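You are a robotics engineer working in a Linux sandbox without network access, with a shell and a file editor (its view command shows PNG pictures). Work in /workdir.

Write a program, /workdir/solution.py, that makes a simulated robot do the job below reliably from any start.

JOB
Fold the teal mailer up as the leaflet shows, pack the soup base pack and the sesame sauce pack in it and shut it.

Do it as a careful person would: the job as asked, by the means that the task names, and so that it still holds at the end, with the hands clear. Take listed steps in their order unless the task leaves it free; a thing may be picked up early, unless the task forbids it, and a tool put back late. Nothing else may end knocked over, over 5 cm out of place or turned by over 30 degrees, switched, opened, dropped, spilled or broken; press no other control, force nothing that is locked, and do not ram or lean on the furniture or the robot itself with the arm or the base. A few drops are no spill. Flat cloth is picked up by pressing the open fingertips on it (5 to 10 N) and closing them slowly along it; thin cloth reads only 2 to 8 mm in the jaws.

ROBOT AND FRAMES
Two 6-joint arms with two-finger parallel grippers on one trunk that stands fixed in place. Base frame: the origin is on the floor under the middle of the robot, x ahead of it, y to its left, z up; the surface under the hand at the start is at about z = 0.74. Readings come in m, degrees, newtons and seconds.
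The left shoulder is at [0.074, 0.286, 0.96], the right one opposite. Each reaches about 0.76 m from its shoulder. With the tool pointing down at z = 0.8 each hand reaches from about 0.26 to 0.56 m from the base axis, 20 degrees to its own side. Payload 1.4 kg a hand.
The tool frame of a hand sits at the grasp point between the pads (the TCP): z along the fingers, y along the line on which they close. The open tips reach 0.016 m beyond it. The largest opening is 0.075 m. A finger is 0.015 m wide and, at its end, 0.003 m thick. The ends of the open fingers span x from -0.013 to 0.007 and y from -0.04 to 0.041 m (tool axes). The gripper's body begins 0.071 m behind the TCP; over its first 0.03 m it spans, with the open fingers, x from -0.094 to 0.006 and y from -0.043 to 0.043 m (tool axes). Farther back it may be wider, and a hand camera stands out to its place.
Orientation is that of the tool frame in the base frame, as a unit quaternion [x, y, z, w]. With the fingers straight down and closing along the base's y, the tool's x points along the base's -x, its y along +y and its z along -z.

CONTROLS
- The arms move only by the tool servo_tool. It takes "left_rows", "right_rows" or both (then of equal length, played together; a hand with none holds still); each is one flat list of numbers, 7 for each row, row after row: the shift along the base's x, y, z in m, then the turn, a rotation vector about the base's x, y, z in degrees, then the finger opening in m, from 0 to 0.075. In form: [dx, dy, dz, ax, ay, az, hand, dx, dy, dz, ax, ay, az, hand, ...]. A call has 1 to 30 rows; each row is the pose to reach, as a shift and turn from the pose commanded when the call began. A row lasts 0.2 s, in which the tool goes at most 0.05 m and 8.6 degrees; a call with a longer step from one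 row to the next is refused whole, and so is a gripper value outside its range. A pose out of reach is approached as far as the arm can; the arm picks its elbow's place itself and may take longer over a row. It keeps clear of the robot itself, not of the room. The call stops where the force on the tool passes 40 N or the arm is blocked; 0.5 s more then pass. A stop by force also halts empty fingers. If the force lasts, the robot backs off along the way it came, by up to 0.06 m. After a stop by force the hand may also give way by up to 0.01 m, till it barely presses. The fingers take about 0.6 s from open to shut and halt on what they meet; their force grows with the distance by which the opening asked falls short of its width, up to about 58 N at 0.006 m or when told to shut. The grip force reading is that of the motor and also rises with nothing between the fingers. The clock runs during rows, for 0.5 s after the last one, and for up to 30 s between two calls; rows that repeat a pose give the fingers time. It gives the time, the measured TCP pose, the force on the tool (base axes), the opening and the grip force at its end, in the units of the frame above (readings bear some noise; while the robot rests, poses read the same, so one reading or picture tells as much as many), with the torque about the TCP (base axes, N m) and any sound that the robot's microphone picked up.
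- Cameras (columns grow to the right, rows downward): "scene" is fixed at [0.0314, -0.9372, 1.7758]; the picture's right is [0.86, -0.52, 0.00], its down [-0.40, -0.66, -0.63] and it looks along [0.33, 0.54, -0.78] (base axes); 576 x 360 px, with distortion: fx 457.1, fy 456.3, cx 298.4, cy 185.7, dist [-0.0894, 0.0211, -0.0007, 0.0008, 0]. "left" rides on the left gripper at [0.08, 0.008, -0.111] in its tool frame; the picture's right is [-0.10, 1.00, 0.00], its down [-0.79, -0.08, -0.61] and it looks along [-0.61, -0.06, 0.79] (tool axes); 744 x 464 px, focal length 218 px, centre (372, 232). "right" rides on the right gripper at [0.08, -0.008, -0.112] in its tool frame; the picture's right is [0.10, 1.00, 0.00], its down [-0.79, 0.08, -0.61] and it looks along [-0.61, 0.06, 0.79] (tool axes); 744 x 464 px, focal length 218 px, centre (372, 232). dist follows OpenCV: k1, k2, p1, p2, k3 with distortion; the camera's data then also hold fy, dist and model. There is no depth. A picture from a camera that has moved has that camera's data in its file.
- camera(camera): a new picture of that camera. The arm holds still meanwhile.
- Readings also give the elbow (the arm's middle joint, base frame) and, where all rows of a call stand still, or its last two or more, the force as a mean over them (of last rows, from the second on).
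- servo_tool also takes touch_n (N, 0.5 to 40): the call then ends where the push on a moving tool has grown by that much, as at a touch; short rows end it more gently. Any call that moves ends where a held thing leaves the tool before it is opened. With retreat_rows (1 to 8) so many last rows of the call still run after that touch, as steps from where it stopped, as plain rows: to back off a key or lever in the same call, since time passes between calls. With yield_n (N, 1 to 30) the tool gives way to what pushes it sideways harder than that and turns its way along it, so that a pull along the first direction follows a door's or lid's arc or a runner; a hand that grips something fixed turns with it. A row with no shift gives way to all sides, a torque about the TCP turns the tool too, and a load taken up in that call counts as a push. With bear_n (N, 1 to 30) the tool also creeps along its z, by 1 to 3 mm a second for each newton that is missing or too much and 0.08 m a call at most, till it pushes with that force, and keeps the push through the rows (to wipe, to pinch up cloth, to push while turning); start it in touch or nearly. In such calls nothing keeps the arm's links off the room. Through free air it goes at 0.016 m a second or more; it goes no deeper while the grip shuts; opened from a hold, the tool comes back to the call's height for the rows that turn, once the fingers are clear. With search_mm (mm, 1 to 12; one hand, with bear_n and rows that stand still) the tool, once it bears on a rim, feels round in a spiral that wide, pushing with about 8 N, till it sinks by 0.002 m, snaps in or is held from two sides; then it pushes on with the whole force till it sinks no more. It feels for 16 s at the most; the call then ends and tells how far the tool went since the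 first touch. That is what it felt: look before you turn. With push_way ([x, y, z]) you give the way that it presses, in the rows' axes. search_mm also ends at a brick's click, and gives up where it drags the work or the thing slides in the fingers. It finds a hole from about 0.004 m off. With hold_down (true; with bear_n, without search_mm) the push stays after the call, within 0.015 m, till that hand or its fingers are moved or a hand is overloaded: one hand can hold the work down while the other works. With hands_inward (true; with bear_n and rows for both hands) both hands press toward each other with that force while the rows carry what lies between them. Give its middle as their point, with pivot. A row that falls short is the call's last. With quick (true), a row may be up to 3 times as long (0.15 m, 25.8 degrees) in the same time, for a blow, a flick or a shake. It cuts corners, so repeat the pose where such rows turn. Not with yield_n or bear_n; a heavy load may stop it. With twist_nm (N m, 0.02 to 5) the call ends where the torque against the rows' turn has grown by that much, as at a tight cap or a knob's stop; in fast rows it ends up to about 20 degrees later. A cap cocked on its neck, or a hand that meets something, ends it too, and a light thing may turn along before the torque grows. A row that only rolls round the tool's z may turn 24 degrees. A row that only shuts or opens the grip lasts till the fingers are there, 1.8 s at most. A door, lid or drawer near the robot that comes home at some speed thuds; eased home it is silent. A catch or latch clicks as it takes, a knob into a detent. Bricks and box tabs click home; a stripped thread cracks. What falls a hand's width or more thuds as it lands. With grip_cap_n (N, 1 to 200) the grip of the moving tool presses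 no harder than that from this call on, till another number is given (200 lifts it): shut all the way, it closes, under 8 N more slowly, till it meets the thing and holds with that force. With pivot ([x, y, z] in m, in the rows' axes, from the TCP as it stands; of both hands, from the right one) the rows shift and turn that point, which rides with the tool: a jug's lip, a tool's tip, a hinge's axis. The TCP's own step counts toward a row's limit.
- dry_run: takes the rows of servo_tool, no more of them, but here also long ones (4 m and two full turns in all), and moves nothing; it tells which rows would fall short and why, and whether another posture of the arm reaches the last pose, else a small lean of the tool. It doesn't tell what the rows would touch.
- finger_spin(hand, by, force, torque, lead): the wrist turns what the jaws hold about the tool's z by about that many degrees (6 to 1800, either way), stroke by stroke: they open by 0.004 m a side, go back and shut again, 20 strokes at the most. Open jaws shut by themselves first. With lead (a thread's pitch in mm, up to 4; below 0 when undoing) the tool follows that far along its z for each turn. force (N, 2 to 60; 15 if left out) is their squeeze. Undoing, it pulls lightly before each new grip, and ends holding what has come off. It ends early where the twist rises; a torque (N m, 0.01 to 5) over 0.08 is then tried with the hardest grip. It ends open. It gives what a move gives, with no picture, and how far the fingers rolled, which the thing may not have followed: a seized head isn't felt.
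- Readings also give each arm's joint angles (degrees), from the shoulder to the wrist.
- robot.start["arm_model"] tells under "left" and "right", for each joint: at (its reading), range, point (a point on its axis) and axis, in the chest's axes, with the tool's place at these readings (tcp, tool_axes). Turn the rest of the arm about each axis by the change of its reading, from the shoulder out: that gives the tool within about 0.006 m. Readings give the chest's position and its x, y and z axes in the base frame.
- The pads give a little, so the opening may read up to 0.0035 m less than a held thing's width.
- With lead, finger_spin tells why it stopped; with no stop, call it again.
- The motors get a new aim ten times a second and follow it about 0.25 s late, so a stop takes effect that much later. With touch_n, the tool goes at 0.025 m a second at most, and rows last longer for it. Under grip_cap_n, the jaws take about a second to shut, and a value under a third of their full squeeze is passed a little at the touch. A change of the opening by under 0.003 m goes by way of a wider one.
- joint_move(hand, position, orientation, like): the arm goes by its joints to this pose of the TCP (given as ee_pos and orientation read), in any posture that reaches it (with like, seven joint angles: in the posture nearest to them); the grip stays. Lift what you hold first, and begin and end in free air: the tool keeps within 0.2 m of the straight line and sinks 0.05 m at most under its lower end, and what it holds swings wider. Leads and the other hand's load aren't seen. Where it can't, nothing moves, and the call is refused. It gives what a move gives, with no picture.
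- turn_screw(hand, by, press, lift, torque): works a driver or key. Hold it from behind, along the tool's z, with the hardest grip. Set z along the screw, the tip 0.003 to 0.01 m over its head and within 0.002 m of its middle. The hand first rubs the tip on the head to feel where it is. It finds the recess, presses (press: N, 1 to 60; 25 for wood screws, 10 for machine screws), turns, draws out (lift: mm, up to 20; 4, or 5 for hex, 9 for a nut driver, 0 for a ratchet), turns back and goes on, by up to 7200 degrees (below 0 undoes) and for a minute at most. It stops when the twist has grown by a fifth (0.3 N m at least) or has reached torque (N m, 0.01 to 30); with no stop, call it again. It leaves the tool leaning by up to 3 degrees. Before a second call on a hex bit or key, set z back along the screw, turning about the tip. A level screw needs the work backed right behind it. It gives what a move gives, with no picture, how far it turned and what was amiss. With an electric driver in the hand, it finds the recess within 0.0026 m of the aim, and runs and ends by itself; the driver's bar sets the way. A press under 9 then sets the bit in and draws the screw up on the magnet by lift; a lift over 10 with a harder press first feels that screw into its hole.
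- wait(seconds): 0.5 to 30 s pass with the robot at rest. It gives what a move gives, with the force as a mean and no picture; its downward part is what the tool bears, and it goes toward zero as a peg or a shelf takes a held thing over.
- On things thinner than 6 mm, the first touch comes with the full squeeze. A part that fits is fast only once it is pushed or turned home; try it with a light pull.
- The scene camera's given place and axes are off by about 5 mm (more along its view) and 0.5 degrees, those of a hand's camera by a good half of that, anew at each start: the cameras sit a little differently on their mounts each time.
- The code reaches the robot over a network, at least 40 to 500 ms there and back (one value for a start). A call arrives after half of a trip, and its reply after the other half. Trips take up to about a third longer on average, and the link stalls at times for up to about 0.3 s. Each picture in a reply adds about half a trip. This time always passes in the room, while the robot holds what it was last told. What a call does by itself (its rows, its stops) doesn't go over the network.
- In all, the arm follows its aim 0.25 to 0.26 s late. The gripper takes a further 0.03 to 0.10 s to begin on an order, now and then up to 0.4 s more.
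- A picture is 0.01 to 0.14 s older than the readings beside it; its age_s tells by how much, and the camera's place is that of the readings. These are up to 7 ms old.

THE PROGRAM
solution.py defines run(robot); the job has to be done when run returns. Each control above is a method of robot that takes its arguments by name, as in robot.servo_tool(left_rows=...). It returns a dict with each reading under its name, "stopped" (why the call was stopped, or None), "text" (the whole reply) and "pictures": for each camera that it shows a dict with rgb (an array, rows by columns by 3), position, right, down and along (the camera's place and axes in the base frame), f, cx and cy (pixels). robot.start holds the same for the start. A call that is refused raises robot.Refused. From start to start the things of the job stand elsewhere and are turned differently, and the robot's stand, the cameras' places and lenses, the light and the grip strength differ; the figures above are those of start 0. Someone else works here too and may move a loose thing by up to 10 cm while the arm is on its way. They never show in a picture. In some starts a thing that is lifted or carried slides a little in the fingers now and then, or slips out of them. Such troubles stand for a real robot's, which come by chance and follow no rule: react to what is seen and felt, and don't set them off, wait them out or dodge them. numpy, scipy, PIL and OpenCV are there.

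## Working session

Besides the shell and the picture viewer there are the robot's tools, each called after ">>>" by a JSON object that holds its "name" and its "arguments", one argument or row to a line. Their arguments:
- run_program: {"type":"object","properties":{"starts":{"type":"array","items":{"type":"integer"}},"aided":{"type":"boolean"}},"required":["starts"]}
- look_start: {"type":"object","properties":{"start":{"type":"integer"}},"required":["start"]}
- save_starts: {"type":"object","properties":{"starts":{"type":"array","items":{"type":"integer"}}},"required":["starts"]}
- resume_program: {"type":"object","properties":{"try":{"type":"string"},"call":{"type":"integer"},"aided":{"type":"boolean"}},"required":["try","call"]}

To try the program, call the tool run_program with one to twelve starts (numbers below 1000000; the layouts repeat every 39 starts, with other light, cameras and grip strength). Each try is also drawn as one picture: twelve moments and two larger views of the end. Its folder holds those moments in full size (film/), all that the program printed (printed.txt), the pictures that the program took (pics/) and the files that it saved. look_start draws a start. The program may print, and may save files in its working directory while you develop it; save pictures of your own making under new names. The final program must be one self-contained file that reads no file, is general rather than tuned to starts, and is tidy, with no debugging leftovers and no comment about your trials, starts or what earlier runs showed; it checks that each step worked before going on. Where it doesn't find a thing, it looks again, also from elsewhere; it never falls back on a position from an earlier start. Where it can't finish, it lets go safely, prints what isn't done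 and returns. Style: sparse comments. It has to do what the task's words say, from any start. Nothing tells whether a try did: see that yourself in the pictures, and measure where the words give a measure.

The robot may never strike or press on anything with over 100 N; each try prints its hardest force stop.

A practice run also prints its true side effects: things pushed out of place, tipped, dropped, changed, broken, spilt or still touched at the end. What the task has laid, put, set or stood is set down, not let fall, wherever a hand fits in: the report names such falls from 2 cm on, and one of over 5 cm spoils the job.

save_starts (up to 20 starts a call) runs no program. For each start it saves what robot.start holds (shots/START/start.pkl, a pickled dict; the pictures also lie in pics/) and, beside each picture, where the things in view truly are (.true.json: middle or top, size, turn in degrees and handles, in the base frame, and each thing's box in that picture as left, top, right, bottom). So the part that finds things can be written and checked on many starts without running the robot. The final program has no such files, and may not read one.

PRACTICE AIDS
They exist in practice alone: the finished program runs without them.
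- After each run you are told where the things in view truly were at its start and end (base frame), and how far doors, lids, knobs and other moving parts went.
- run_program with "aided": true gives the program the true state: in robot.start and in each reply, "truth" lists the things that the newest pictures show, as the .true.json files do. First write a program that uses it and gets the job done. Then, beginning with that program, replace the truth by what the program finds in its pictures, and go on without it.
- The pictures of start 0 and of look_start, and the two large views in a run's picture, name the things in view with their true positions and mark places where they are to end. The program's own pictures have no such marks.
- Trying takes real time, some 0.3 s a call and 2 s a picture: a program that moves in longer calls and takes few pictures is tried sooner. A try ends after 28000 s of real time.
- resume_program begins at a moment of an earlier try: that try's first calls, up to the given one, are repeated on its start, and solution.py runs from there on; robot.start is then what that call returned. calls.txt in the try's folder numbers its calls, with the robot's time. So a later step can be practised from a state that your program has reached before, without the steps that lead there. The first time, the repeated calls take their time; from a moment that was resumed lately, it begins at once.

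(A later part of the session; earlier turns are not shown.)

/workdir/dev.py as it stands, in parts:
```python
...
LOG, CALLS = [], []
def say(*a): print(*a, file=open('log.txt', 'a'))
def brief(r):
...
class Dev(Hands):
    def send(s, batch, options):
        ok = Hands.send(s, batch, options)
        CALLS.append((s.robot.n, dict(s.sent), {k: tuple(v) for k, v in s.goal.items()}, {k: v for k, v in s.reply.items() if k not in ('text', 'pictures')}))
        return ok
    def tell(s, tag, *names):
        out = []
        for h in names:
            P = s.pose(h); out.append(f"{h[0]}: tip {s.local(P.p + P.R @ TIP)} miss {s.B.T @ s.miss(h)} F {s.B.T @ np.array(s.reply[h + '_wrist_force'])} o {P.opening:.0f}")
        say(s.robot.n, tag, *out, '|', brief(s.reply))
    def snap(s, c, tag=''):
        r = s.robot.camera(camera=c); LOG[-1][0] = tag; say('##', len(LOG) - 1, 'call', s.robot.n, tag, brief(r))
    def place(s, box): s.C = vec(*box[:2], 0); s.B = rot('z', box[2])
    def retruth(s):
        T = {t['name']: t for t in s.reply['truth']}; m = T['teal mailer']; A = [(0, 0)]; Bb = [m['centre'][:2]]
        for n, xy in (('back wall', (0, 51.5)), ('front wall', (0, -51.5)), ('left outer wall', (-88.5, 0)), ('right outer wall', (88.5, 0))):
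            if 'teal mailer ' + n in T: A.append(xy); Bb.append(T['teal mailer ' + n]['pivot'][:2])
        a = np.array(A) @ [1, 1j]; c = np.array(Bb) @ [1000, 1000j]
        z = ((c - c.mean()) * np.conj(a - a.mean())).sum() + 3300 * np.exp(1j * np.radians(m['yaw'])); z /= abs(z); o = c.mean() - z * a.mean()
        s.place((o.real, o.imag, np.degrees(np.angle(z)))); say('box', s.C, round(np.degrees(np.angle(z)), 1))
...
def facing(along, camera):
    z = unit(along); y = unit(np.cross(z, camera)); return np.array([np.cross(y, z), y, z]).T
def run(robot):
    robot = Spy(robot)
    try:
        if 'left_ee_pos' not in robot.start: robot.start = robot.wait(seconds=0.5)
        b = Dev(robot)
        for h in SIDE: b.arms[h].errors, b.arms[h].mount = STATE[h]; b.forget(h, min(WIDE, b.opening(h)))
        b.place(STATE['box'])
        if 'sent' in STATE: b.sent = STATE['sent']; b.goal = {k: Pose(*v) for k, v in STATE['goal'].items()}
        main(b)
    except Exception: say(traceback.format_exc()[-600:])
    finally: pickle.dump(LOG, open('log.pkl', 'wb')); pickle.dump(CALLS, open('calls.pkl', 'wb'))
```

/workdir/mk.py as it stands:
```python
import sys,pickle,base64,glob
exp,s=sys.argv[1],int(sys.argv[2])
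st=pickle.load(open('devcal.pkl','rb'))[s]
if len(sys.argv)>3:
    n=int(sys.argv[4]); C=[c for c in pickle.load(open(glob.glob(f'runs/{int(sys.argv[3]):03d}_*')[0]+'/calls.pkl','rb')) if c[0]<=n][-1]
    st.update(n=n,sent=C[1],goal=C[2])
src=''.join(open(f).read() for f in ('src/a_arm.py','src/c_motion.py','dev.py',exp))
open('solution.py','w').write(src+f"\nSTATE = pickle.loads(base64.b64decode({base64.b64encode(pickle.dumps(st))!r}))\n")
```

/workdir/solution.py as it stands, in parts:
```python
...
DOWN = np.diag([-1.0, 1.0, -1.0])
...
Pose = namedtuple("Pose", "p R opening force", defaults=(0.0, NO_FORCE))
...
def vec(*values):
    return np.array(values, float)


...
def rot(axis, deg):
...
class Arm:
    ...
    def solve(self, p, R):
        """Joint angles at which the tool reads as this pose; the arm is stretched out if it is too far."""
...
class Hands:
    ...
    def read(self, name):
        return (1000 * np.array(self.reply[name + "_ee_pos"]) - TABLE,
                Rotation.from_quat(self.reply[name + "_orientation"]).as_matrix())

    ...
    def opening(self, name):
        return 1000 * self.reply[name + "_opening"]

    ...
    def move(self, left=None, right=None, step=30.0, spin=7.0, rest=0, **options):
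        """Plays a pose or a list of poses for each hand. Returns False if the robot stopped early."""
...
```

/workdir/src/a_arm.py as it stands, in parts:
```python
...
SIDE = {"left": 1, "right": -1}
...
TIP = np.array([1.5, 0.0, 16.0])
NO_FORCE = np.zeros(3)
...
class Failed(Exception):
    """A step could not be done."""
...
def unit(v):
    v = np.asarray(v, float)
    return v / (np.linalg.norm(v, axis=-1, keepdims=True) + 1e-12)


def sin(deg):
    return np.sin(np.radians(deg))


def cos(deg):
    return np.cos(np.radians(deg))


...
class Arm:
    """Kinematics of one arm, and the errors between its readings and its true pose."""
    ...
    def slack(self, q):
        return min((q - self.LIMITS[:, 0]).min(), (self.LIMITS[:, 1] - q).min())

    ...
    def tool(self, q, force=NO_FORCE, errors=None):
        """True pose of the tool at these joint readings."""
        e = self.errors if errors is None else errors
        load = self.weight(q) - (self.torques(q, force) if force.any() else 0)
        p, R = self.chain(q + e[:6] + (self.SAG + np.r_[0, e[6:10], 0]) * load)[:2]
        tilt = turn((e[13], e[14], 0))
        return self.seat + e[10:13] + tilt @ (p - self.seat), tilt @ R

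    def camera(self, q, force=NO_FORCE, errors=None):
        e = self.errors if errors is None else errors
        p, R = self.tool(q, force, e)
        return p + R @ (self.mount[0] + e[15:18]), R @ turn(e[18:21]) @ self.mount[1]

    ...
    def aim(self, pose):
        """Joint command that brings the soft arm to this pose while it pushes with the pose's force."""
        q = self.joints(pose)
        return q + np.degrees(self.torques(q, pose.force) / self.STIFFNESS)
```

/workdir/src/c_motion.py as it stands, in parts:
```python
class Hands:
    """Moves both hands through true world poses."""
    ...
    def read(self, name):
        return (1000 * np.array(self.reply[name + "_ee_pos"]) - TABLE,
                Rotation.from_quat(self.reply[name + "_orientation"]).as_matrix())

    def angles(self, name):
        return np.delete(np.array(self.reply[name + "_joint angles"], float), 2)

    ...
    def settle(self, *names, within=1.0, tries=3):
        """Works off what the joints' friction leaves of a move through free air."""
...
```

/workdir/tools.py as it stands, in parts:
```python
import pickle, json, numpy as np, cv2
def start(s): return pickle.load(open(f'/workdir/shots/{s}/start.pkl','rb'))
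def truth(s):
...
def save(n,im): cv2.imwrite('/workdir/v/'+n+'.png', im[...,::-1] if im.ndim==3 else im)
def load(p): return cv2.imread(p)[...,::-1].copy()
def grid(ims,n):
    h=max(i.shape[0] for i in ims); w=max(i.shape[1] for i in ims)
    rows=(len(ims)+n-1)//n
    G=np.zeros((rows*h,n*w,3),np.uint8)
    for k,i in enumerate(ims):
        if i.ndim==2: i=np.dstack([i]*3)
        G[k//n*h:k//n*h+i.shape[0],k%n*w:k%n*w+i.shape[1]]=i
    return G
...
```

>>> {"name": "run_program", "arguments": {
  "starts": [38],
  "aided": true
}}

```text
start 38: the program ran to its end; ended at 0 s after 0 calls; force stops 0; side effects: none; picture: runs/017_start38/film.png
truly, at the start (base frame, m): teal mailer middle [0.376, -0.141, 0.741], turned -92.0 degrees; soup base pack middle [0.367, 0.159, 0.748], turned 19.0 degrees; teal mailer inside top [0.38, -0.141, 0.743], turned -92.0 degrees; sesame sauce pack middle [0.517, 0.159, 0.748], turned 48.0 degrees; teal mailer right front ear middle [0.292, -0.245, 0.741], turned to -0.0 degrees (shut 90.0, open 0.0); teal mailer right outer wall middle [0.371, -0.259, 0.741], turned to -0.0 degrees (shut 90.0, open 0.0); teal mailer front wall middle [0.295, -0.137, 0.741], turned to 0.0 degrees (shut 90.0, open 0.0); teal mailer right wall top middle [0.37, -0.291, 0.741], turned to -0.0 degrees (shut 90.0, open 0.0); teal mailer right inner wall middle [0.368, -0.323, 0.741], turned to -0.0 degrees (shut 90.0, open 0.0); teal mailer right back ear middle [0.451, -0.251, 0.741], turned to 0.0 degrees (shut 90.0, open 0.0); teal mailer back wall middle [0.457, -0.144, 0.741], turned to -0.0 degrees (shut 90.0, open 0.0); teal mailer left front ear middle [0.301, -0.03, 0.741], turned to -0.0 degrees (shut 90.0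, open 0.0); teal mailer left outer wall middle [0.381, -0.023, 0.741], turned to -0.0 degrees (shut 90.0, open 0.0); teal mailer right lid wing middle [0.532, -0.246, 0.741], turned to 0.0 degrees (shut 90.0, open 0.0); teal mailer left back ear middle [0.46, -0.036, 0.741], turned to 0.0 degrees (shut 90.0, open 0.0); teal mailer lid middle [0.536, -0.147, 0.741], turned to -0.0 degrees (shut 90.0, open 0.0)
truly, at the end (base frame, m): teal mailer middle [0.376, -0.141, 0.741], turned -92.0 degrees; soup base pack middle [0.367, 0.159, 0.748], turned 19.0 degrees; teal mailer inside top [0.38, -0.141, 0.743], turned -92.0 degrees; sesame sauce pack middle [0.517, 0.159, 0.748], turned 48.0 degrees; teal mailer right front ear middle [0.292, -0.245, 0.741], turned to -0.0 degrees (shut 90.0, open 0.0); teal mailer right outer wall middle [0.371, -0.259, 0.741], turned to -0.0 degrees (shut 90.0, open 0.0); teal mailer front wall middle [0.295, -0.137, 0.741], turned to 0.0 degrees (shut 90.0, open 0.0); teal mailer right wall top middle [0.37, -0.291, 0.741], turned to -0.0 degrees (shut 90.0, open 0.0); teal mailer right inner wall middle [0.368, -0.323, 0.741], turned to -0.0 degrees (shut 90.0, open 0.0); teal mailer right back ear middle [0.451, -0.251, 0.741], turned to 0.0 degrees (shut 90.0, open 0.0); teal mailer back wall middle [0.457, -0.144, 0.741], turned to -0.0 degrees (shut 90.0, open 0.0); teal mailer left front ear middle [0.301, -0.03, 0.741], turned to -0.0 degrees (shut 90.0, open 0.0); teal mailer left outer wall middle [0.381, -0.023, 0.741], turned to -0.0 degrees (shut 90.0, open 0.0); teal mailer right lid wing middle [0.532, -0.246, 0.741], turned to 0.0 degrees (shut 90.0, open 0.0); teal mailer left back ear middle [0.46, -0.036, 0.741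], turned to 0.0 degrees (shut 90.0, open 0.0); teal mailer lid middle [0.536, -0.147, 0.741], turned to -0.0 degrees (shut 90.0, open 0.0)
truly, parts that move: teal mailer right front ear turns from 90 (shut) to 0 (open) degrees: -0 at the start, -0 to -0 on the way, -0 at the end; teal mailer right outer wall turns from 90 (shut) to 0 (open) degrees: -0 at the start, -0 to -0 on the way, -0 at the end; teal mailer front wall turns from 90 (shut) to 0 (open) degrees: 0 at the start, 0 to 0 on the way, 0 at the end; teal mailer right wall top turns from 90 (shut) to 0 (open) degrees: -0 at the start, -0 to -0 on the way, -0 at the end; teal mailer right inner wall turns from 90 (shut) to 0 (open) degrees: -0 at the start, -0 to -0 on the way, -0 at the end; teal mailer right back ear turns from 90 (shut) to 0 (open) degrees: 0 at the start, 0 to 0 on the way, 0 at the end; teal mailer back wall turns from 90 (shut) to 0 (open) degrees: -0 at the start, -0 to -0 on the way, -0 at the end; teal mailer left front ear turns from 90 (shut) to 0 (open) degrees: -0 at the start, -0 to -0 on the way, -0 at the end
```

```bash
cd /workdir; ./ll; cat > m9.py <<'E'
from tools import *
import glob
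exec(open('src/a_arm.py').read())
L=pickle.load(open('runs/017_start38/log.pkl','rb'))
st=pickle.load(open('devcal.pkl','rb'))[38]
A={h:Arm(h) for h in SIDE}
for h in A: A[h].errors,A[h].mount=st[h]
ims=[]
for k,ax in ((0,0),(1,1),(2,1)):
    t,c,r,last=L[k][:4]
    q=lambda h:np.delete(np.array(last[h+'_joint angles'],float),2)
    cp,cR=A['left'].camera(q('left')); p,R=A['right'].tool(q('right'))
    U,Z=np.meshgrid(np.arange(-140,140,0.5),np.arange(-330,30,0.5))
    P=p+U[...,None]*R[:,ax]+Z[...,None]*R[:,2]
    Q=(P-cp)@cR; uv=(Q[...,:2]/Q[...,2:]*217.6+[371.5,231.5]).astype(np.float32)
    im=cv2.remap(r['pictures']['left']['rgb'],uv[...,0],uv[...,1],cv2.INTER_CUBIC)
    im=(255*(im/255)**0.6).astype(np.uint8)
    for u in range(-100,101,50):
        for z in range(-300,1,50): cv2.drawMarker(im,((u+140)*2,(z+330)*2),(255,255,0) if u or z else (255,0,0),0,8)
    ims.append(im)
save('a',grid(ims,3))
E
python3 m9.py
```

```text
Traceback (most recent call last):
 File "solution.py", line 312, in run
 main(b)
 ~~~~^^^
 File "solution.py", line 317, in main
 b.move(left=Pose(vec(380,120,170),facing((0.5,-0.6,-0.4),(0,0,1)),75),right=Pose(vec(400,-170,100),DOWN,75))
 ~~~~~~^^^^^^^^^^^^^^^^^^^^^^^^^^^^^^^^^^^^^^^^^^^^^^^^^^^^^^^^^^^^^^^^^^^^^^^^^^^^^^^^^^^^^^^^^^^^^^^^^^^^^^
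 File "solution.py", line 217, in move
 raise Failed(f"the {name} hand cannot reach {np.round(pose.p)} {np.round(q)}")
<run_path>.Failed: the left hand cannot reach [368. 154. 176.] [1. 1. 157. -21. 45. 130.]
Traceback (most recent call last):
  File "/workdir/m9.py", line 10, in <module>
    t,c,r,last=L[k][:4]
               ~^^^
IndexError: list index out of range
```

View /workdir/v/a.png

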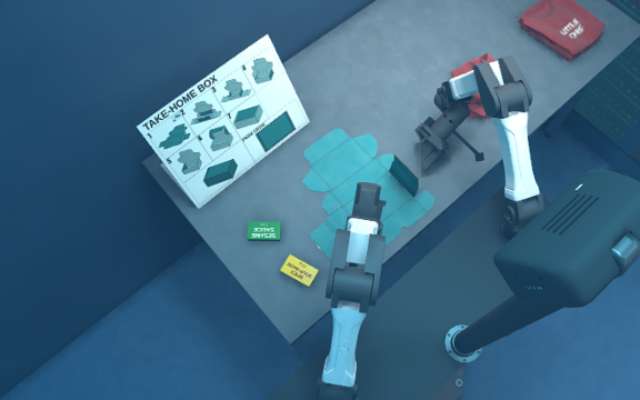

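```bash
cd /workdir; cat > fake.py <<'E'
import pickle,os,glob,numpy as np,runpy
from scipy.spatial.transform import Rotation as Ro
def check(s,first=None):
    os.makedirs('/tmp/fk',exist_ok=True); os.chdir('/tmp/fk')
    if os.path.exists('log.txt'): os.remove('log.txt')
    G=runpy.run_path('/workdir/solution.py')
    S=pickle.load(open(f'/workdir/shots/{s}/start.pkl','rb'))
    class Fake:
        fake=True
        class Refused(Exception): pass
        def __init__(f):
            f.start=dict(S); f.start.update(first or {}); f.start['text']=''; f.start['stopped']=None; f.r=dict(f.start); f.cmd={}
            for h in ('left','right'):
                f.cmd[h]=G['STATE']['sent'][h] if 'sent' in G['STATE'] else (1000*np.array(f.r[h+'_ee_pos'])-G['TABLE'],Ro.from_quat(f.r[h+'_orientation']).as_matrix())
        def servo_tool(f,**k):
            f.r=dict(f.r)
            for h in ('left','right'):
                if h+'_rows' not in k: continue
                w=np.array(k[h+'_rows']).reshape(-1,7); p,R=f.cmd[h]
                Rs=Ro.from_rotvec(np.r_[[[0,0,0]],w[:,3:6]],degrees=True)
                assert np.degrees((Rs[1:]*Rs[:-1].inv()).magnitude()).max()<8.6 and np.linalg.norm(np.diff(np.r_[[[0,0,0]],w[:,:3]],axis=0),axis=1).max()<0.05,'step too long'
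                p,R=p+1000*w[-1,:3],Rs[-1].as_matrix()@R; f.cmd[h]=p,R
                f.r.update({h+'_ee_pos':(p+G['TABLE'])/1000,h+'_orientation':Ro.from_matrix(R).as_quat(),h+'_opening':w[-1,6],h+'_joint angles':np.insert(G['Arm'](h).solve(p,R),2,0)})
            return f.r
        def wait(f,**k): return f.r
        def camera(f,camera): return {'pictures':{camera:S['pictures'][camera]},'truth':f.r.get('truth')}
    G['run'](Fake())
    t=open('log.txt').read() if os.path.exists('log.txt') else ''
    os.chdir('/workdir')
    print(''.join(l+'\n' for l in t.split('\n') if l.startswith('~')),end='')
    print(t[t.index('EXC'):] if 'EXC' in t else 'fake ok')
E
python3 - <<'E'
s=open('/workdir/dev.py').read()
s=s.replace("say(traceback.format_exc()[-600:])","say('EXC', *[l.strip()[:170] for l in traceback.format_exc().split('\\n')[4:] if l.strip(' ~^')][-7:], sep='\\n')")
s=s.replace("    def retruth(s):\n","    def retruth(s):\n        if not s.reply.get('truth'): return\n")
open('/workdir/dev.py','w').write(s)
s=open('/workdir/mk.py').read()
s+="import fake; fake.check(s,C[3] if len(sys.argv)>3 else None)\n"
open('/workdir/mk.py','w').write(s)
E
cat > e4.py <<'E'
def main(b):
    b.move(left=Pose(vec(380,20,130),facing((0.27,-0.72,-0.64),(0,0,-1)),75),right=Pose(vec(380,-190,100),DOWN,75))
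    for a,o in ((20,75),(110,75),(110,0),(-70,0)):
        b.move(right=Pose(vec(400,-190,40)+rot('z',a)@vec(-30,0,0),rot('z',a)@DOWN,o),rest=4); b.snap('left')
E
python3 mk.py e4.py 38
```

```text
fake ok
```

>>> {"name": "run_program", "arguments": {
  "starts": [38],
  "aided": true
}}

```text
start 38: the program ran to its end; ended at 19 s after 9 calls; force stops 0; side effects: none; picture: runs/018_start38/film.png
truly, at the start (base frame, m): teal mailer middle [0.376, -0.141, 0.741], turned -92.0 degrees; soup base pack middle [0.367, 0.159, 0.748], turned 19.0 degrees; teal mailer inside top [0.38, -0.141, 0.743], turned -92.0 degrees; sesame sauce pack middle [0.517, 0.159, 0.748], turned 48.0 degrees; teal mailer right front ear middle [0.292, -0.245, 0.741], turned to -0.0 degrees (shut 90.0, open 0.0); teal mailer right outer wall middle [0.371, -0.259, 0.741], turned to -0.0 degrees (shut 90.0, open 0.0); teal mailer front wall middle [0.295, -0.137, 0.741], turned to 0.0 degrees (shut 90.0, open 0.0); teal mailer right wall top middle [0.37, -0.291, 0.741], turned to -0.0 degrees (shut 90.0, open 0.0); teal mailer right inner wall middle [0.368, -0.323, 0.741], turned to -0.0 degrees (shut 90.0, open 0.0); teal mailer right back ear middle [0.451, -0.251, 0.741], turned to 0.0 degrees (shut 90.0, open 0.0); teal mailer back wall middle [0.457, -0.144, 0.741], turned to -0.0 degrees (shut 90.0, open 0.0); teal mailer left front ear middle [0.301, -0.03, 0.741], turned to -0.0 degrees (shut 90.0, open 0.0); teal mailer left outer wall middle [0.381, -0.023, 0.741], turned to -0.0 degrees (shut 90.0, open 0.0); teal mailer right lid wing middle [0.532, -0.246, 0.741], turned to 0.0 degrees (shut 90.0, open 0.0); teal mailer left back ear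 middle [0.46, -0.036, 0.741], turned to 0.0 degrees (shut 90.0, open 0.0); teal mailer lid middle [0.536, -0.147, 0.741], turned to -0.0 degrees (shut 90.0, open 0.0)
truly, at the end (base frame, m): teal mailer middle [0.376, -0.141, 0.741], turned -92.0 degrees; soup base pack middle [0.367, 0.159, 0.748], turned 19.0 degrees; teal mailer inside top [0.38, -0.141, 0.743], turned -92.0 degrees; sesame sauce pack middle [0.517, 0.159, 0.748], turned 48.0 degrees; teal mailer back wall middle [0.457, -0.144, 0.741], turned to -0.0 degrees (shut 90.0, open 0.0); teal mailer right outer wall middle [0.371, -0.259, 0.741], turned to -0.0 degrees (shut 90.0, open 0.0); teal mailer front wall middle [0.295, -0.137, 0.741], turned to 0.0 degrees (shut 90.0, open 0.0); teal mailer right back ear middle [0.451, -0.251, 0.741], turned to 0.0 degrees (shut 90.0, open 0.0); teal mailer right front ear middle [0.292, -0.245, 0.741], turned to -0.0 degrees (shut 90.0, open 0.0); teal mailer left wall top middle [0.382, 0.01, 0.741], turned to -0.0 degrees (shut 90.0, open 0.0); teal mailer left inner wall middle [0.383, 0.042, 0.741], turned to -0.0 degrees (shut 90.0, open 0.0); teal mailer right wall top middle [0.37, -0.291, 0.741], turned to -0.0 degrees (shut 90.0, open 0.0); teal mailer left outer wall middle [0.381, -0.023, 0.741], turned to -0.0 degrees (shut 90.0, open 0.0); teal mailer left back ear middle [0.46, -0.036, 0.741], turned to 0.0 degrees (shut 90.0, open 0.0); teal mailer lid middle [0.536, -0.147, 0.741], turned to -0.0 degrees (shut 90.0, open 0.0); teal mailer left front ear middle [0.301, -0.03, 0.741], turned to -0.0 degrees (shut 90.0, open 0.0)
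truly, parts that move: teal mailer right front ear turns from 90 (shut) to 0 (open) degrees: -0 at the start, -0 to -0 on the way, -0 at the end; teal mailer right outer wall turns from 90 (shut) to 0 (open) degrees: -0 at the start, -0 to -0 on the way, -0 at the end; teal mailer front wall turns from 90 (shut) to 0 (open) degrees: 0 at the start, 0 to 0 on the way, 0 at the end; teal mailer right wall top turns from 90 (shut) to 0 (open) degrees: -0 at the start, -0 to -0 on the way, -0 at the end; teal mailer right inner wall turns from 90 (shut) to 0 (open) degrees: -0 at the start, -0 to -0 on the way, -0 at the end; teal mailer right back ear turns from 90 (shut) to 0 (open) degrees: 0 at the start, 0 to 0 on the way, 0 at the end; teal mailer back wall turns from 90 (shut) to 0 (open) degrees: -0 at the start, -0 to -0 on the way, -0 at the end; teal mailer left front ear turns from 90 (shut) to 0 (open) degrees: -0 at the start, -0 to -0 on the way, -0 at the end
```

```bash
cd /workdir; ./ll; sed -i 's/017_/018_/' m9.py; python3 m9.py
```

```text
## 0 call 3 box=[376,-141,741],-92,0
## 1 call 5 box=[376,-141,741],-92,0
## 2 call 7 box=[376,-141,741],-92,0
## 3 call 9 box=[376,-141,741],-92,0
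```

View /workdir/v/a.png

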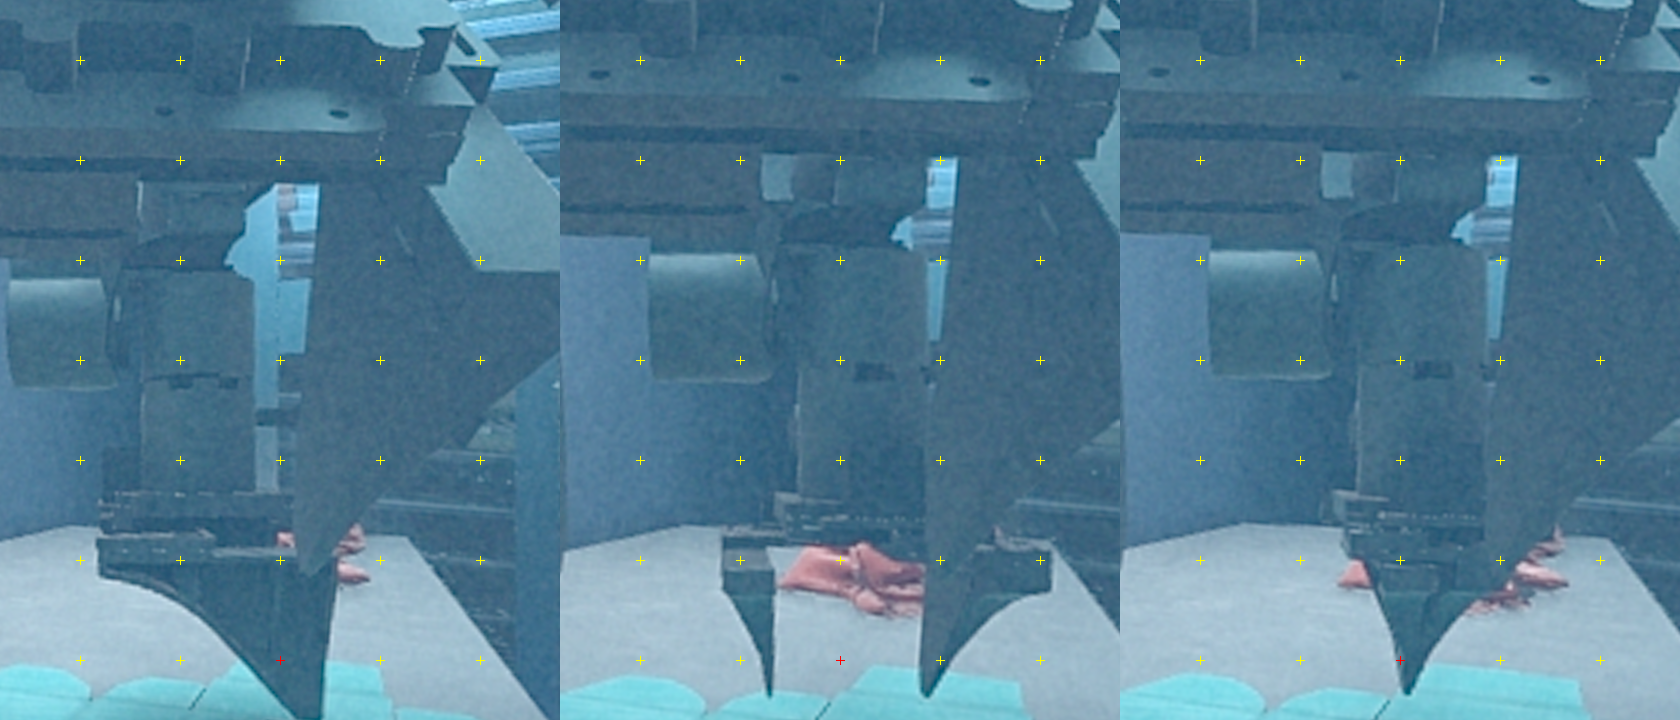

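```bash
cd /workdir; ls runs | tail -3; cat flat.py; cat mkcal.py
```

```text
016_start38
017_start38
018_start38
from tools import *
from kin import *
from scipy.optimize import least_squares
HALF=np.array([(0,-99.5),(5.2,-100.9),(9.1,-104.8),(10.5,-110),(85,-110),(85,-108.5),(106,-108),(130,-93),(130,-58),(126,-54),(88,-54),(88,-52),(147.5,-52),(147.5,-48.5),(210.7,-46),(210.7,46),(147.5,48.5),(147.5,52),(88,52),(88,54),(126,54),(130,58),(130,93),(106,108),(77,110),(90,115),(105,128),(122,156),(122,186),(77,207),(76,212),(76,244),(74,252),(68,259),(58,262),(0,262)],float)/1000
FINGER=np.array([(0.007,0,0.016),(-0.004,0,0.016),(0.007,0.003,0.016),(-0.004,0.003,0.016),(0.007,0,-0.055),(0.007,0.025,-0.055),(-0.075,0,-0.055),(-0.075,0.025,-0.055)])
def tool_of(r,h): return np.array(r[h+'_ee_pos']),Rot.from_quat(r[h+'_orientation']).as_matrix()
def gripmask(c,p,R,o):
    m=np.zeros(c['rgb'].shape[:2],np.uint8)
    for s in (1,-1):
        F=(FINGER+[0,o/2,0])*[1,s,1]
        cv2.fillConvexPoly(m,cv2.convexHull(proj(c,p+F@R.T).astype(np.int32)),1)
    w=max(0.045,o/2+0.025)
    Bd=np.array([(x,y,z) for x in (0.007,-0.094) for y in (w,-w) for z in (-0.055,-0.08)]+[(x,y,z) for x in (0.007,-0.09) for y in (.045,-.045) for z in (-0.1,-0.13)])
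    cv2.fillConvexPoly(m,cv2.convexHull(proj(c,p+Bd@R.T).astype(np.int32)),1)
    return cv2.dilate(m,np.ones((21,21),np.uint8))
def samples(H,step=0.003):
    P=[];T=[];I=[]
    for s in (1,-1):
        for i in range(len(H)-1):
            a,b=H[i]*[s,1],H[i+1]*[s,1]; L=np.linalg.norm(b-a); n=int(L/step)
            for k in range(n):
                u=(k+.5)/n; P.append([*(a+(b-a)*u),0.003]); d=(b-a)/L*s; T.append([d[1],-d[0],0]); I.append((s,i,u))
    return np.array(P),np.array(T),np.array(I)
def withpose(c,p,R): return {**c,'cx':371.5,'cy':231.5,'position':p,'right':R[:,0],'down':R[:,1],'along':R[:,2]}
def camR(c):
    U,_,V=np.linalg.svd(np.array([c['right'],c['down'],c['along']]).T); return U@V
def fit(c,p,R,mask,H,ranges=(40,30,20,12,8,5,3,3),prior=True):
    im=c['rgb'].astype(np.float32); f=im[...,1]-1.15*im[...,0]
    P,N,I=samples(H); p0,R0=p.copy(),R.copy()
    for rg in ranges:
        F=cv2.GaussianBlur(f,(0,0),0.7 if rg<6 else 1.5)
        cc=withpose(c,p,R); dep=(P-p)@R[:,2]
        uv=proj(cc,P); t=proj(cc,P+np.cross(N,[0,0,1])*1e-4)-uv; n=np.stack([t[:,1],-t[:,0]],1); n/=np.linalg.norm(n,axis=1)[:,None]+1e-12
        sc=((proj(cc,P+N*1e-4)-uv)*n).sum(1)*10; n*=np.sign(sc)[:,None]; sc=abs(sc)
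        s=np.arange(-rg-1,rg+1.01,0.5); Q=(uv[:,None]+s[None,:,None]*n[:,None]).astype(np.float32)
        V=cv2.remap(F,Q[...,0],Q[...,1],cv2.INTER_LINEAR); M=cv2.remap(mask,Q[...,0],Q[...,1],cv2.INTER_NEAREST,borderValue=1)
        G=(V[:,:-2]-V[:,2:])*(1-np.maximum(M[:,:-2],M[:,2:])); s=s[1:-1]
        k=np.clip((G*np.exp(-0.5*(s/rg)**2)).argmax(1),1,len(s)-2); j=np.arange(len(k))
        a,b,d=G[j,k-1],G[j,k],G[j,k+1]; off=s[k]+np.clip(0.25*(a-d)/(a-2*b+d-1e-9),-.5,.5)
        vis=(dep>0.02)&(M[:,len(s)//2+1]==0)
        ok=vis&(b>(5 if rg<6 else 3))
        tgt=uv+off[:,None]*n
        def res(x):
            Rn=Rot.from_rotvec(x[3:]).as_matrix()@R; pn=p+x[:3]
            r=((proj(withpose(c,pn,Rn),P[ok])-tgt[ok])*n[ok]).sum(1)
            return r,np.r_[(pn-p0)/0.01,Rot.from_matrix(Rn@R0.T).as_rotvec()/0.07]*(rg if rg>6 else 0.3)
        x=np.zeros(6)
        for it in range(4):
            r,q=res(x); J=np.array([np.concatenate(res(x+e*1e-6))-np.r_[r,q] for e in np.eye(6)]).T*1e6
            w=np.r_[1/(1+(r/(rg/(2+it*1.5)))**2),np.ones(6)]
            A=J.T@(J*w[:,None]); x-=np.linalg.solve(A,J.T@(w*np.r_[r,q]))
        R=Rot.from_rotvec(x[3:]).as_matrix()@R; p=p+x[:3]
    r=res(np.zeros(6))[0]
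    return dict(p=p,R=R,n=int((abs(r)<1).sum()),frac=(abs(r)<1).sum()/max(1,vis.sum()),cov=np.linalg.inv(A),I=I[ok],tgt=tgt[ok],nrm=n[ok],r=r,sc=sc[ok])
def boxframe(s):
    T=truth(s); c=np.array(T['teal mailer']['centre']); c[2]=0.74
    return c,rot('z',T['teal mailer']['yaw'])
if __name__=='__main__':
    import os,sys
    H=np.load('half.npy') if os.path.exists('half.npy') else HALF
    out={}
    for s in (38,7,22):
        L=pickle.load(open(f'runs/006_start{s}/log.pkl','rb')); C,B=boxframe(s)
        for i,(t,h,r,last) in enumerate(L):
            if h=='scene': continue
            c=r['pictures'][h]; p,R=tool_of(last,h)
            m=gripmask(c,p,R,last[h+'_opening'])
            out[s,i]=fit(c,B.T@(c['position']-C),B.T@camR(c),m,H)
        print(s,[int(100*out[k]['frac']) for k in out if k[0]==s])
    pickle.dump(out,open('fits.pkl','wb'))
import pickle
exec(open('src/a_arm.py').read())
from scipy.optimize import least_squares
np.set_printoptions(suppress=True,precision=2,linewidth=200)
D=pickle.load(open('cal.pkl','rb')); out={}
for s in (38,7,22):
    A={h:Arm(h) for h in SIDE}
    for h in A: A[h].mount=(A[h].mount[0],Rotation.from_matrix([d['mR'] for d in D[s,h]]).mean().as_matrix())
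    d0=D[s,'left'][0]; b0=np.r_[d0['C'][:2]*1000,heading(d0['B'][:,0])]
    def res(x,raw=False):
        o=[]; b=b0+x[42:]; B=rot('z',b[2])
        for k,h in enumerate(SIDE):
            for d in D[s,h]:
                if np.sqrt(np.trace(d['o']['cov'][:3,:3]))*300>0.6: continue
                p,R=A[h].camera(d['q'],errors=x[21*k:21*k+21])
                o.append(np.r_[p-[*b[:2],0]-B@d['o']['p']*1000,4*rotvec(R@(B@d['o']['R']).T)])
        return np.array(o) if raw else np.r_[np.ravel(o)/0.6,x[:42]/np.tile(Arm.SPREAD,2),x[42:]/0.4]
    x=least_squares(res,np.zeros(45)).x
    print(s,x[:21],'\n  ',x[21:42],x[42:],res(x,True).std(0))
    out[s]=dict(left=(x[:21],A['left'].mount),right=(x[21:42],A['right'].mount),box=b0+x[42:])
pickle.dump(out,open('devcal.pkl','wb'))
```

```bash
cd /workdir; cat > src/b_mailer.py <<'E'


CARD = 3.0
WALL_Y, LID_Y, TUCK_Y, FRONT_EDGE = 51.5, 110.5, 210.0, -109.7
EAR_X, WING_X, WING_EDGE = 85.0, 77.0, 126.2
OUTER_X, TOP_X, INNER_X, FLAP_EDGE = 88.5, 147.4, 154.2, 209.7
Panel = namedtuple("Panel", "parent hinge outward outline")


def make_panels():
    """The panels of the flat blank, parents first. A name ends in + on the right side and in - on the left."""
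    def both(half):
        return half + [(-x, y) for x, y in half[::-1] if x]

    middle = {
        "floor": (None, (0, 0), (0, 1), both([(OUTER_X, -WALL_Y), (OUTER_X, WALL_Y)])),
        "front": ("floor", (0, -WALL_Y), (0, -1), both([(0, -99), (5.5, -100.2), (9.1, -104.7), (10.4, FRONT_EDGE),
                                                        (EAR_X, FRONT_EDGE), (EAR_X, -WALL_Y)])),
        "back": ("floor", (0, WALL_Y), (0, 1), both([(EAR_X, WALL_Y), (EAR_X, LID_Y)])),
        "lid": ("back", (0, LID_Y), (0, 1), both([(WING_X, LID_Y), (WING_X, TUCK_Y)])),
        "tuck": ("lid", (0, TUCK_Y), (0, 1), both([(72.4, TUCK_Y), (72.4, 240.7), (68.1, 252), (59.9, 259.2),
                                                   (51, 261.5)])),
    }
    ear = [(EAR_X, 54.5), (126.6, 54.8), (131.6, 57), (131.6, 92), (106.7, 106.4), (EAR_X, 107.8)]
    right = {
        "front ear": ("front", (EAR_X, 0), [(x, -y) for x, y in ear[::-1]]),
        "back ear": ("back", (EAR_X, 0), ear),
        "wing": ("lid", (WING_X, 0), [(WING_X, 112), (88.9, 114.6), (99.3, 120.6), (110.8, 131.7),
                                      (WING_EDGE, 153.1), (WING_EDGE, 185.2), (WING_X, 202.5)]),
        "outer": ("floor", (OUTER_X, 0), [(OUTER_X, -51.7), (TOP_X, -53), (TOP_X, 53), (OUTER_X, 51.7)]),
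        "top": ("outer", (TOP_X, 0), [(TOP_X, -49), (INNER_X, -48.7), (INNER_X, 48.7), (TOP_X, 49)]),
        "inner": ("top", (INNER_X, 0), [(INNER_X, -48.7), (FLAP_EDGE, -46), (FLAP_EDGE, 46), (INNER_X, 48.7)]),
    }
    panels = {name: Panel(parent, vec(*hinge, CARD / 2), vec(*outward, 0), vec(*outline))
              for name, (parent, hinge, outward, outline) in middle.items()}
    for s, mark in ((1, "+"), (-1, "-")):
        for name, (parent, hinge, outline) in right.items():
            panels[name + mark] = Panel(parent + mark * (parent in right), vec(s * hinge[0], 0, CARD / 2),
                                        vec(s, 0, 0), vec(*outline[::s]) * (s, 1))
    return panels


PANELS = make_panels()


def folded(angles):
    """For each panel, the rotation and shift that take it from the flat blank to its place in the box frame."""
    frames = {None: (np.eye(3), np.zeros(3))}
    for name, panel in PANELS.items():
        R, t = frames[panel.parent]
        x, y, _ = panel.outward * angles.get(name, 0.0)
        fold = rot("x", y) if y else rot("y", -x)
        frames[name] = R @ fold, t + R @ (panel.hinge - fold @ panel.hinge)
    return frames


def spot(name, point, angles):
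    """Where a point of the flat blank lies once its panel is folded."""
    R, t = folded(angles)[name]
    return R @ point + t
E
cat >> dev.py <<'E'
def cloud(P, side):
    F = []
    for u in np.arange(0, 76, 5.0):
        w = np.interp(u, (0, 13, 26, 39, 50, 57, 64), (11, 21.5, 34, 48, 62, 77, 100)); t = np.interp(u, (0, 26, 45, 66), (3, 6.5, 15, 22))
        F += [(x, s * (P.opening / 2 + y), 16 - u) for x in np.linspace(7, 7 - w, 2 + int(w / 15)) for y in (0, t) for s in (1, -1)]
    Bd = [(x, y, z) for x in np.linspace(6, -94, 6) for y in np.linspace(-45, 45, 5) for z in (-60, -85)]
    Bd += [(-44 + 32 * cos(a), 32 * sin(a), z) for a in range(0, 360, 45) for z in range(-100, -201, -20)]
    Cm = [(88 + x, 8 * side + y, -122 + z) for x in (-22, 22) for y in (-22, 22) for z in (-22, 22)] + [(x, 0, -120) for x in (0, 20, 40, 60)]
    return [P.p + np.array(X, float) @ P.R.T for X in (F, Bd, Cm)]
def audit(s, batch):
    from scipy.spatial.distance import cdist
    A = s.__dict__.setdefault('A', {})
    def low(k, v): A[k] = min(A.get(k, 999), v)
    for i in range(len(next(iter(batch.values())))):
        C = {}
        for h in SIDE:
            P = batch[h][i][2] if h in batch else s.goal[h]; C[h] = cloud(P, SIDE[h])
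            if h in batch:
                q = s.arms[h].solve(*batch[h][i][:2]); low(h[0] + 'slack', s.arms[h].slack(q)); low(h[0] + 'body', C[h][1][:, 2].min()); low(h[0] + 'cam', C[h][2][:, 2].min())
                X = np.concatenate(C[h]); low(h[0] + 'x', X[X[:, 2] < 190, 0].min(initial=999))
        low('gap', cdist(np.concatenate(C['left']), np.concatenate(C['right'])).min())
def mark(s, tag):
    if hasattr(s.robot.r, 'fake'): say('~', tag, *[f'{k}={v:.0f}' for k, v in sorted(s.__dict__.pop('A', {}).items())])
Dev.mark = mark
E
python3 - <<'E'
s=open('/workdir/dev.py').read()
s=s.replace("        ok = Hands.send(s, batch, options)","        if hasattr(s.robot.r, 'fake') and s.robot.r.fake is True: audit(s, batch)\n        ok = Hands.send(s, batch, options)")
s=s.replace("if hasattr(s.robot.r, 'fake'): say('~'","if 'A' in s.__dict__: say('~'")
s=s.replace("if hasattr(s.robot.r, 'fake') and s.robot.r.fake is True:","if type(s.robot.r).__name__ == 'Fake':")
open('/workdir/dev.py','w').write(s)
s=open('/workdir/mk.py').read()
s=s.replace("'src/a_arm.py',","'src/a_arm.py','src/b_mailer.py',").replace("'dev.py',","'dev.py','prim.py',")
open('/workdir/mk.py','w').write(s)
E
cat > prim.py <<'E'
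HAND = {1: 'right', -1: 'left'}
def pin(b, h, xy, R, f=12):
    b.move(**{h: [b.at((*xy, 40), R)]}); b.move(**{h: [b.at((*xy, 8), R), b.at((*xy, 5), R, force=(0, 0, -f))]}, step=12)
def unpin(b, h, up=30):
    g = b.goal[h]._replace(force=NO_FORCE); b.move(**{h: [g, g._replace(p=g.p + vec(0, 0, up))]})
def pry(b, h, edge, out, length, upto, R, o=60, push=9):
    out = vec(*out, 0); edge = vec(*edge, 0); Z = vec(0, 0, 1)
    A = lambda d, z, fi=0, fz=0: b.at(edge + out * (d + 1.5) + Z * z, R, o, np.sign(R[:, 1] @ out), -fi * out + fz * Z)
    b.move(**{h: [A(10, 40)]}); b.move(**{h: [A(5, 7)]}, step=15); b.settle(h)
    b.move(**{h: [A(4, 1, 0, -1.5), A(0, 1, 2, -2), A(0, 1, push, -3)]}, step=3, rest=1); b.tell('push', h)
    arc = lambda a: A(length * (cos(a) - 1), 1 + length * sin(a), push * cos(a) + 2 * sin(a), -push * sin(a) + min(a / 10, 2) * cos(a))
    b.move(**{h: [arc(a) for a in range(5, upto + 1, 5)]}, step=6); b.tell('arc', h)
    g = arc(upto)._replace(force=NO_FORCE)
    b.move(**{h: [g, A(12, length * sin(upto))]}, step=15); b.tell('off', h)
E
cat > e4.py <<'E'
def main(b):
    at=b.at
    RR=facing((-sin(5),sin(8),-1),(0,-1,0))
    b.move(right=at((140,168,60),RR,60,-1),left=at((-60,168,80),facing((0.55,0.45,-0.7),(0,-1,0))))
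    pin(b,'left',(-60,168),facing((0.55,0.45,-0.7),(0,-1,0))); b.snap('right')
    pry(b,'right',(WING_EDGE,168),(1,0),49,50,RR); b.mark('pry')
    unpin(b,'left')
    pin(b,'left',(-55,-28),facing((0.75,0.3,-0.6),(0,-1,0)),10); b.mark('pin')
    RS=facing((-sin(52),0.05,-cos(52)),(0,-1,0))
    A=lambda *p:at(p,RS)
    b.move(right=[A(145,165,40)]); b.move(right=A(136,165,7)); b.settle('right'); b.snap('right','before')
    for p in ((105,160,6),(85,150,10),(62,135,10),(60,122,12)):
        b.move(right=A(*p),step=6); b.tell('in','right')
    b.snap('right','in')
    arc=lambda a:A(*spot('back',(60,122,-5),{'back':a}))
    for a in (40,70,100):
        b.move(right=[arc(a-20),arc(a-10),arc(a)],step=8); b.tell(f'arc {a}','right')
    b.snap('right','100'); b.snap('scene'); b.mark('sweep')
E
python3 mk.py e4.py 38
```

```text
Traceback (most recent call last):
  File "/workdir/solution.py", line 374, in run
    main(b)
    ~~~~^^^
  File "/workdir/solution.py", line 425, in main
    b.move(right=[A(145,165,40)]); b.move(right=A(136,165,7)); b.settle('right'); b.snap('right','before')
    ~~~~~~^^^^^^^^^^^^^^^^^^^^^^^
  File "/workdir/solution.py", line 277, in move
    raise Failed(f"the {name} hand cannot reach {np.round(pose.p)} {np.round(q)}")
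<run_path>.Failed: the right hand cannot reach [ 537. -297.   51.] [-13.  88.  14.  88.  44. -14.]

During handling of the above exception, another exception occurred:

Traceback (most recent call last):
  File "/workdir/mk.py", line 9, in <module>
    import fake; fake.check(s,C[3] if len(sys.argv)>3 else None)
                 ~~~~~~~~~~^^^^^^^^^^^^^^^^^^^^^^^^^^^^^^^^^^^^^
  File "/workdir/fake.py", line 27, in check
    G['run'](Fake())
    ~~~~~~~~^^^^^^^^
  File "/workdir/solution.py", line 375, in run
    except Exception: say('EXC', *[l.strip()[:170] for l in traceback.format_exc().split('\n')[4:] if l.strip(' ~^')][-7:], sep='\n')
                      ~~~^^^^^^^^^^^^^^^^^^^^^^^^^^^^^^^^^^^^^^^^^^^^^^^^^^^^^^^^^^^^^^^^^^^^^^^^^^^^^^^^^^^^^^^^^^^^^^^^^^^^^^^^^^^^
TypeError: say() got an unexpected keyword argument 'sep'
```

```bash
cd /workdir; sed -i "s/^def say(\*a): print(\*a, /def say(*a, **k): print(*a, **k, /" dev.py
cat >> prim.py <<'E'
def slack(b, h, path): return min(b.arms[h].slack(b.arms[h].aim(P)) for P in path)
def choose(b, h, build, options, need=4):
    for o in options:
        if slack(b, h, build(o)) > need: say('~ chose', o); return o
    raise Failed('no option')
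E
cat > m10.py <<'E'
exec(open('src/a_arm.py').read()); exec(open('src/b_mailer.py').read())
def facing(along, camera):
    z = unit(along); y = unit(np.cross(z, camera)); return np.array([np.cross(y, z), y, z]).T
A={h:Arm(h) for h in SIDE}
def ok(h,box,tip,R):
    B=rot('z',box[2]); R=B@R; p=vec(*box[:2],0)+B@vec(*tip)-R@TIP
    return A[h].slack(A[h].solve(p,R))>3
for h,s in (('right',1),('left',-1)):
  for box in ((340,-130,-90),(380,-130,-90),(430,-130,-90),(470,-130,-90)):
    o=[]
    for tip in ((136,165,7),(60,122,12),(60,55,70),(60,0,45)):
        g=[p for p in range(-40,80,5) if ok(h,box,(s*tip[0],*tip[1:]),facing((-s*sin(52)*cos(p),sin(52)*sin(p),-cos(52)),(-s*sin(p),-cos(p),0)))]
        o.append((min(g),max(g)) if g else None)
    print(h,box,o)
E
python3 m10.py
```

```text
right (340, -130, -90) [(0, 75), (-15, 75), (-30, 75), (-40, 60)]
right (380, -130, -90) [(10, 75), (-10, 75), (-20, 75), (-35, 75)]
right (430, -130, -90) [(20, 75), (5, 75), (-10, 75), (-20, 75)]
right (470, -130, -90) [(30, 75), (15, 75), (0, 75), (-15, 75)]
left (340, -130, -90) [(-10, 75), (-15, 75), (-30, 70), (-40, 65)]
left (380, -130, -90) [(0, 75), (-5, 75), (-20, 75), (-35, 70)]
left (430, -130, -90) [(15, 75), (5, 75), (-10, 75), (-25, 75)]
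left (470, -130, -90) [(25, 75), (20, 75), (0, 75), (-15, 75)]
```

```bash
cd /workdir; cat >> prim.py <<'E'
def sideways(s, tilt, ahead):
    return facing((-s * sin(tilt) * cos(ahead), sin(tilt) * sin(ahead), -cos(tilt)), (-s * sin(ahead), -cos(ahead), 0))
E
cat > e4.py <<'E'
def main(b):
    at=b.at
    RR=facing((-sin(5),sin(12),-1),(0,-1,0))
    b.move(right=at((140,168,60),RR,60,-1),left=at((-60,168,80),sideways(-1,48,40)))
    pin(b,'left',(-60,168),sideways(-1,48,40)); b.snap('right')
    pry(b,'right',(WING_EDGE,168),(1,0),49,50,RR); b.mark('pry')
    unpin(b,'left')
    pin(b,'left',(-55,-28),sideways(-1,53,20),10); b.mark('pin')
    A=lambda p,a=20:at(p,sideways(1,52,a))
    b.move(right=[A((145,165,40))]); b.move(right=A((136,165,7))); b.settle('right'); b.snap('right','before')
    for p in ((105,160,6),(85,150,10),(62,135,10),(60,122,12)):
        b.move(right=A(p),step=6); b.tell('in','right')
    b.snap('right','in')
    arc=lambda a:A(spot('back',(60,122,-5),{'back':a}),np.interp(a,(10,90,140),(20,-5,-10)))
    for a in (40,70,100):
        b.move(right=[arc(a-20),arc(a-10),arc(a)],step=8); b.tell(f'arc {a}','right')
    b.snap('right','100'); b.snap('scene'); b.mark('sweep')
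E
python3 mk.py e4.py 38
```

```text
~ pry gap=107 lbody=22 lcam=60 lslack=16 lx=306 rbody=73 rcam=92 rslack=18 rx=340
~ pin gap=130 lbody=15 lcam=51 lslack=46 lx=201
~ sweep gap=146 rbody=17 rcam=54 rslack=26 rx=318
fake ok
```

>>> {"name": "run_program", "arguments": {
  "starts": [38],
  "aided": true
}}

```text
start 38: the program ran to its end; ended at 43 s after 29 calls; force stops 0; side effects: kit box is still touched; picture: runs/019_start38/film.png
truly, at the start (base frame, m): teal mailer middle [0.376, -0.141, 0.741], turned -92.0 degrees; soup base pack middle [0.367, 0.159, 0.748], turned 19.0 degrees; teal mailer inside top [0.38, -0.141, 0.743], turned -92.0 degrees; sesame sauce pack middle [0.517, 0.159, 0.748], turned 48.0 degrees; teal mailer right front ear middle [0.292, -0.245, 0.741], turned to -0.0 degrees (shut 90.0, open 0.0); teal mailer right outer wall middle [0.371, -0.259, 0.741], turned to -0.0 degrees (shut 90.0, open 0.0); teal mailer front wall middle [0.295, -0.137, 0.741], turned to 0.0 degrees (shut 90.0, open 0.0); teal mailer right wall top middle [0.37, -0.291, 0.741], turned to -0.0 degrees (shut 90.0, open 0.0); teal mailer right inner wall middle [0.368, -0.323, 0.741], turned to -0.0 degrees (shut 90.0, open 0.0); teal mailer right back ear middle [0.451, -0.251, 0.741], turned to 0.0 degrees (shut 90.0, open 0.0); teal mailer back wall middle [0.457, -0.144, 0.741], turned to -0.0 degrees (shut 90.0, open 0.0); teal mailer left front ear middle [0.301, -0.03, 0.741], turned to -0.0 degrees (shut 90.0, open 0.0); teal mailer left outer wall middle [0.381, -0.023, 0.741], turned to -0.0 degrees (shut 90.0, open 0.0); teal mailer right lid wing middle [0.532, -0.246, 0.741], turned to 0.0 degrees (shut 90.0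, open 0.0); teal mailer left back ear middle [0.46, -0.036, 0.741], turned to 0.0 degrees (shut 90.0, open 0.0); teal mailer lid middle [0.536, -0.147, 0.741], turned to -0.0 degrees (shut 90.0, open 0.0)
truly, at the end (base frame, m): teal mailer middle [0.363, -0.11, 0.741], turned -81.0 degrees; soup base pack middle [0.367, 0.159, 0.748], turned 19.0 degrees; teal mailer inside top [0.367, -0.109, 0.743], turned -81.0 degrees; sesame sauce pack middle [0.517, 0.159, 0.748], turned 48.0 degrees; teal mailer left outer wall middle [0.346, 0.007, 0.741], turned to 0.0 degrees (shut 90.0, open 0.0); teal mailer front wall middle [0.283, -0.122, 0.741], turned to 0.0 degrees (shut 90.0, open 0.0); teal mailer right back ear middle [0.458, -0.204, 0.742], turned to 0.0 degrees (shut 90.0, open 0.0); teal mailer right outer wall middle [0.381, -0.227, 0.741], turned to 0.0 degrees (shut 90.0, open 0.0); teal mailer left front ear middle [0.269, -0.015, 0.742], turned to 0.0 degrees (shut 90.0, open 0.0); teal mailer right wall top middle [0.385, -0.259, 0.742], turned to -0.0 degrees (shut 90.0, open 0.0); teal mailer back wall middle [0.443, -0.098, 0.742], turned to 0.1 degrees (shut 90.0, open 0.0); teal mailer left wall top middle [0.341, 0.039, 0.742], turned to 0.0 degrees (shut 90.0, open 0.0); teal mailer left back ear middle [0.426, 0.008, 0.742], turned to 0.1 degrees (shut 90.0, open 0.0); teal mailer right inner wall middle [0.39, -0.291, 0.742], turned to -0.0 degrees (shut 90.0, open 0.0); teal mailer left inner wall middle [0.336, 0.071, 0.742], turned to -0.0 degrees (shut 90.0, open 0.0); teal mailer right front ear middle [0.3, -0.228, 0.742], turned to 0.0 degrees (shut 90.0, open 0.0)
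truly, parts that move: teal mailer right front ear turns from 90 (shut) to 0 (open) degrees: -0 at the start, -0 to -0 on the way, 0 at the end; teal mailer right outer wall turns from 90 (shut) to 0 (open) degrees: -0 at the start, -0 to -0 on the way, 0 at the end; teal mailer front wall turns from 90 (shut) to 0 (open) degrees: 0 at the start, 0 to 0 on the way, 0 at the end; teal mailer right wall top turns from 90 (shut) to 0 (open) degrees: -0 at the start, -0 to -0 on the way, -0 at the end; teal mailer right inner wall turns from 90 (shut) to 0 (open) degrees: -0 at the start, -0 to -0 on the way, -0 at the end; teal mailer right back ear turns from 90 (shut) to 0 (open) degrees: 0 at the start, 0 to 0 on the way, 0 at the end; teal mailer back wall turns from 90 (shut) to 0 (open) degrees: -0 at the start, -0 to 0.1 on the way, 0.1 at the end; teal mailer left front ear turns from 90 (shut) to 0 (open) degrees: -0 at the start, -0 to -0 on the way, 0 at the end
```

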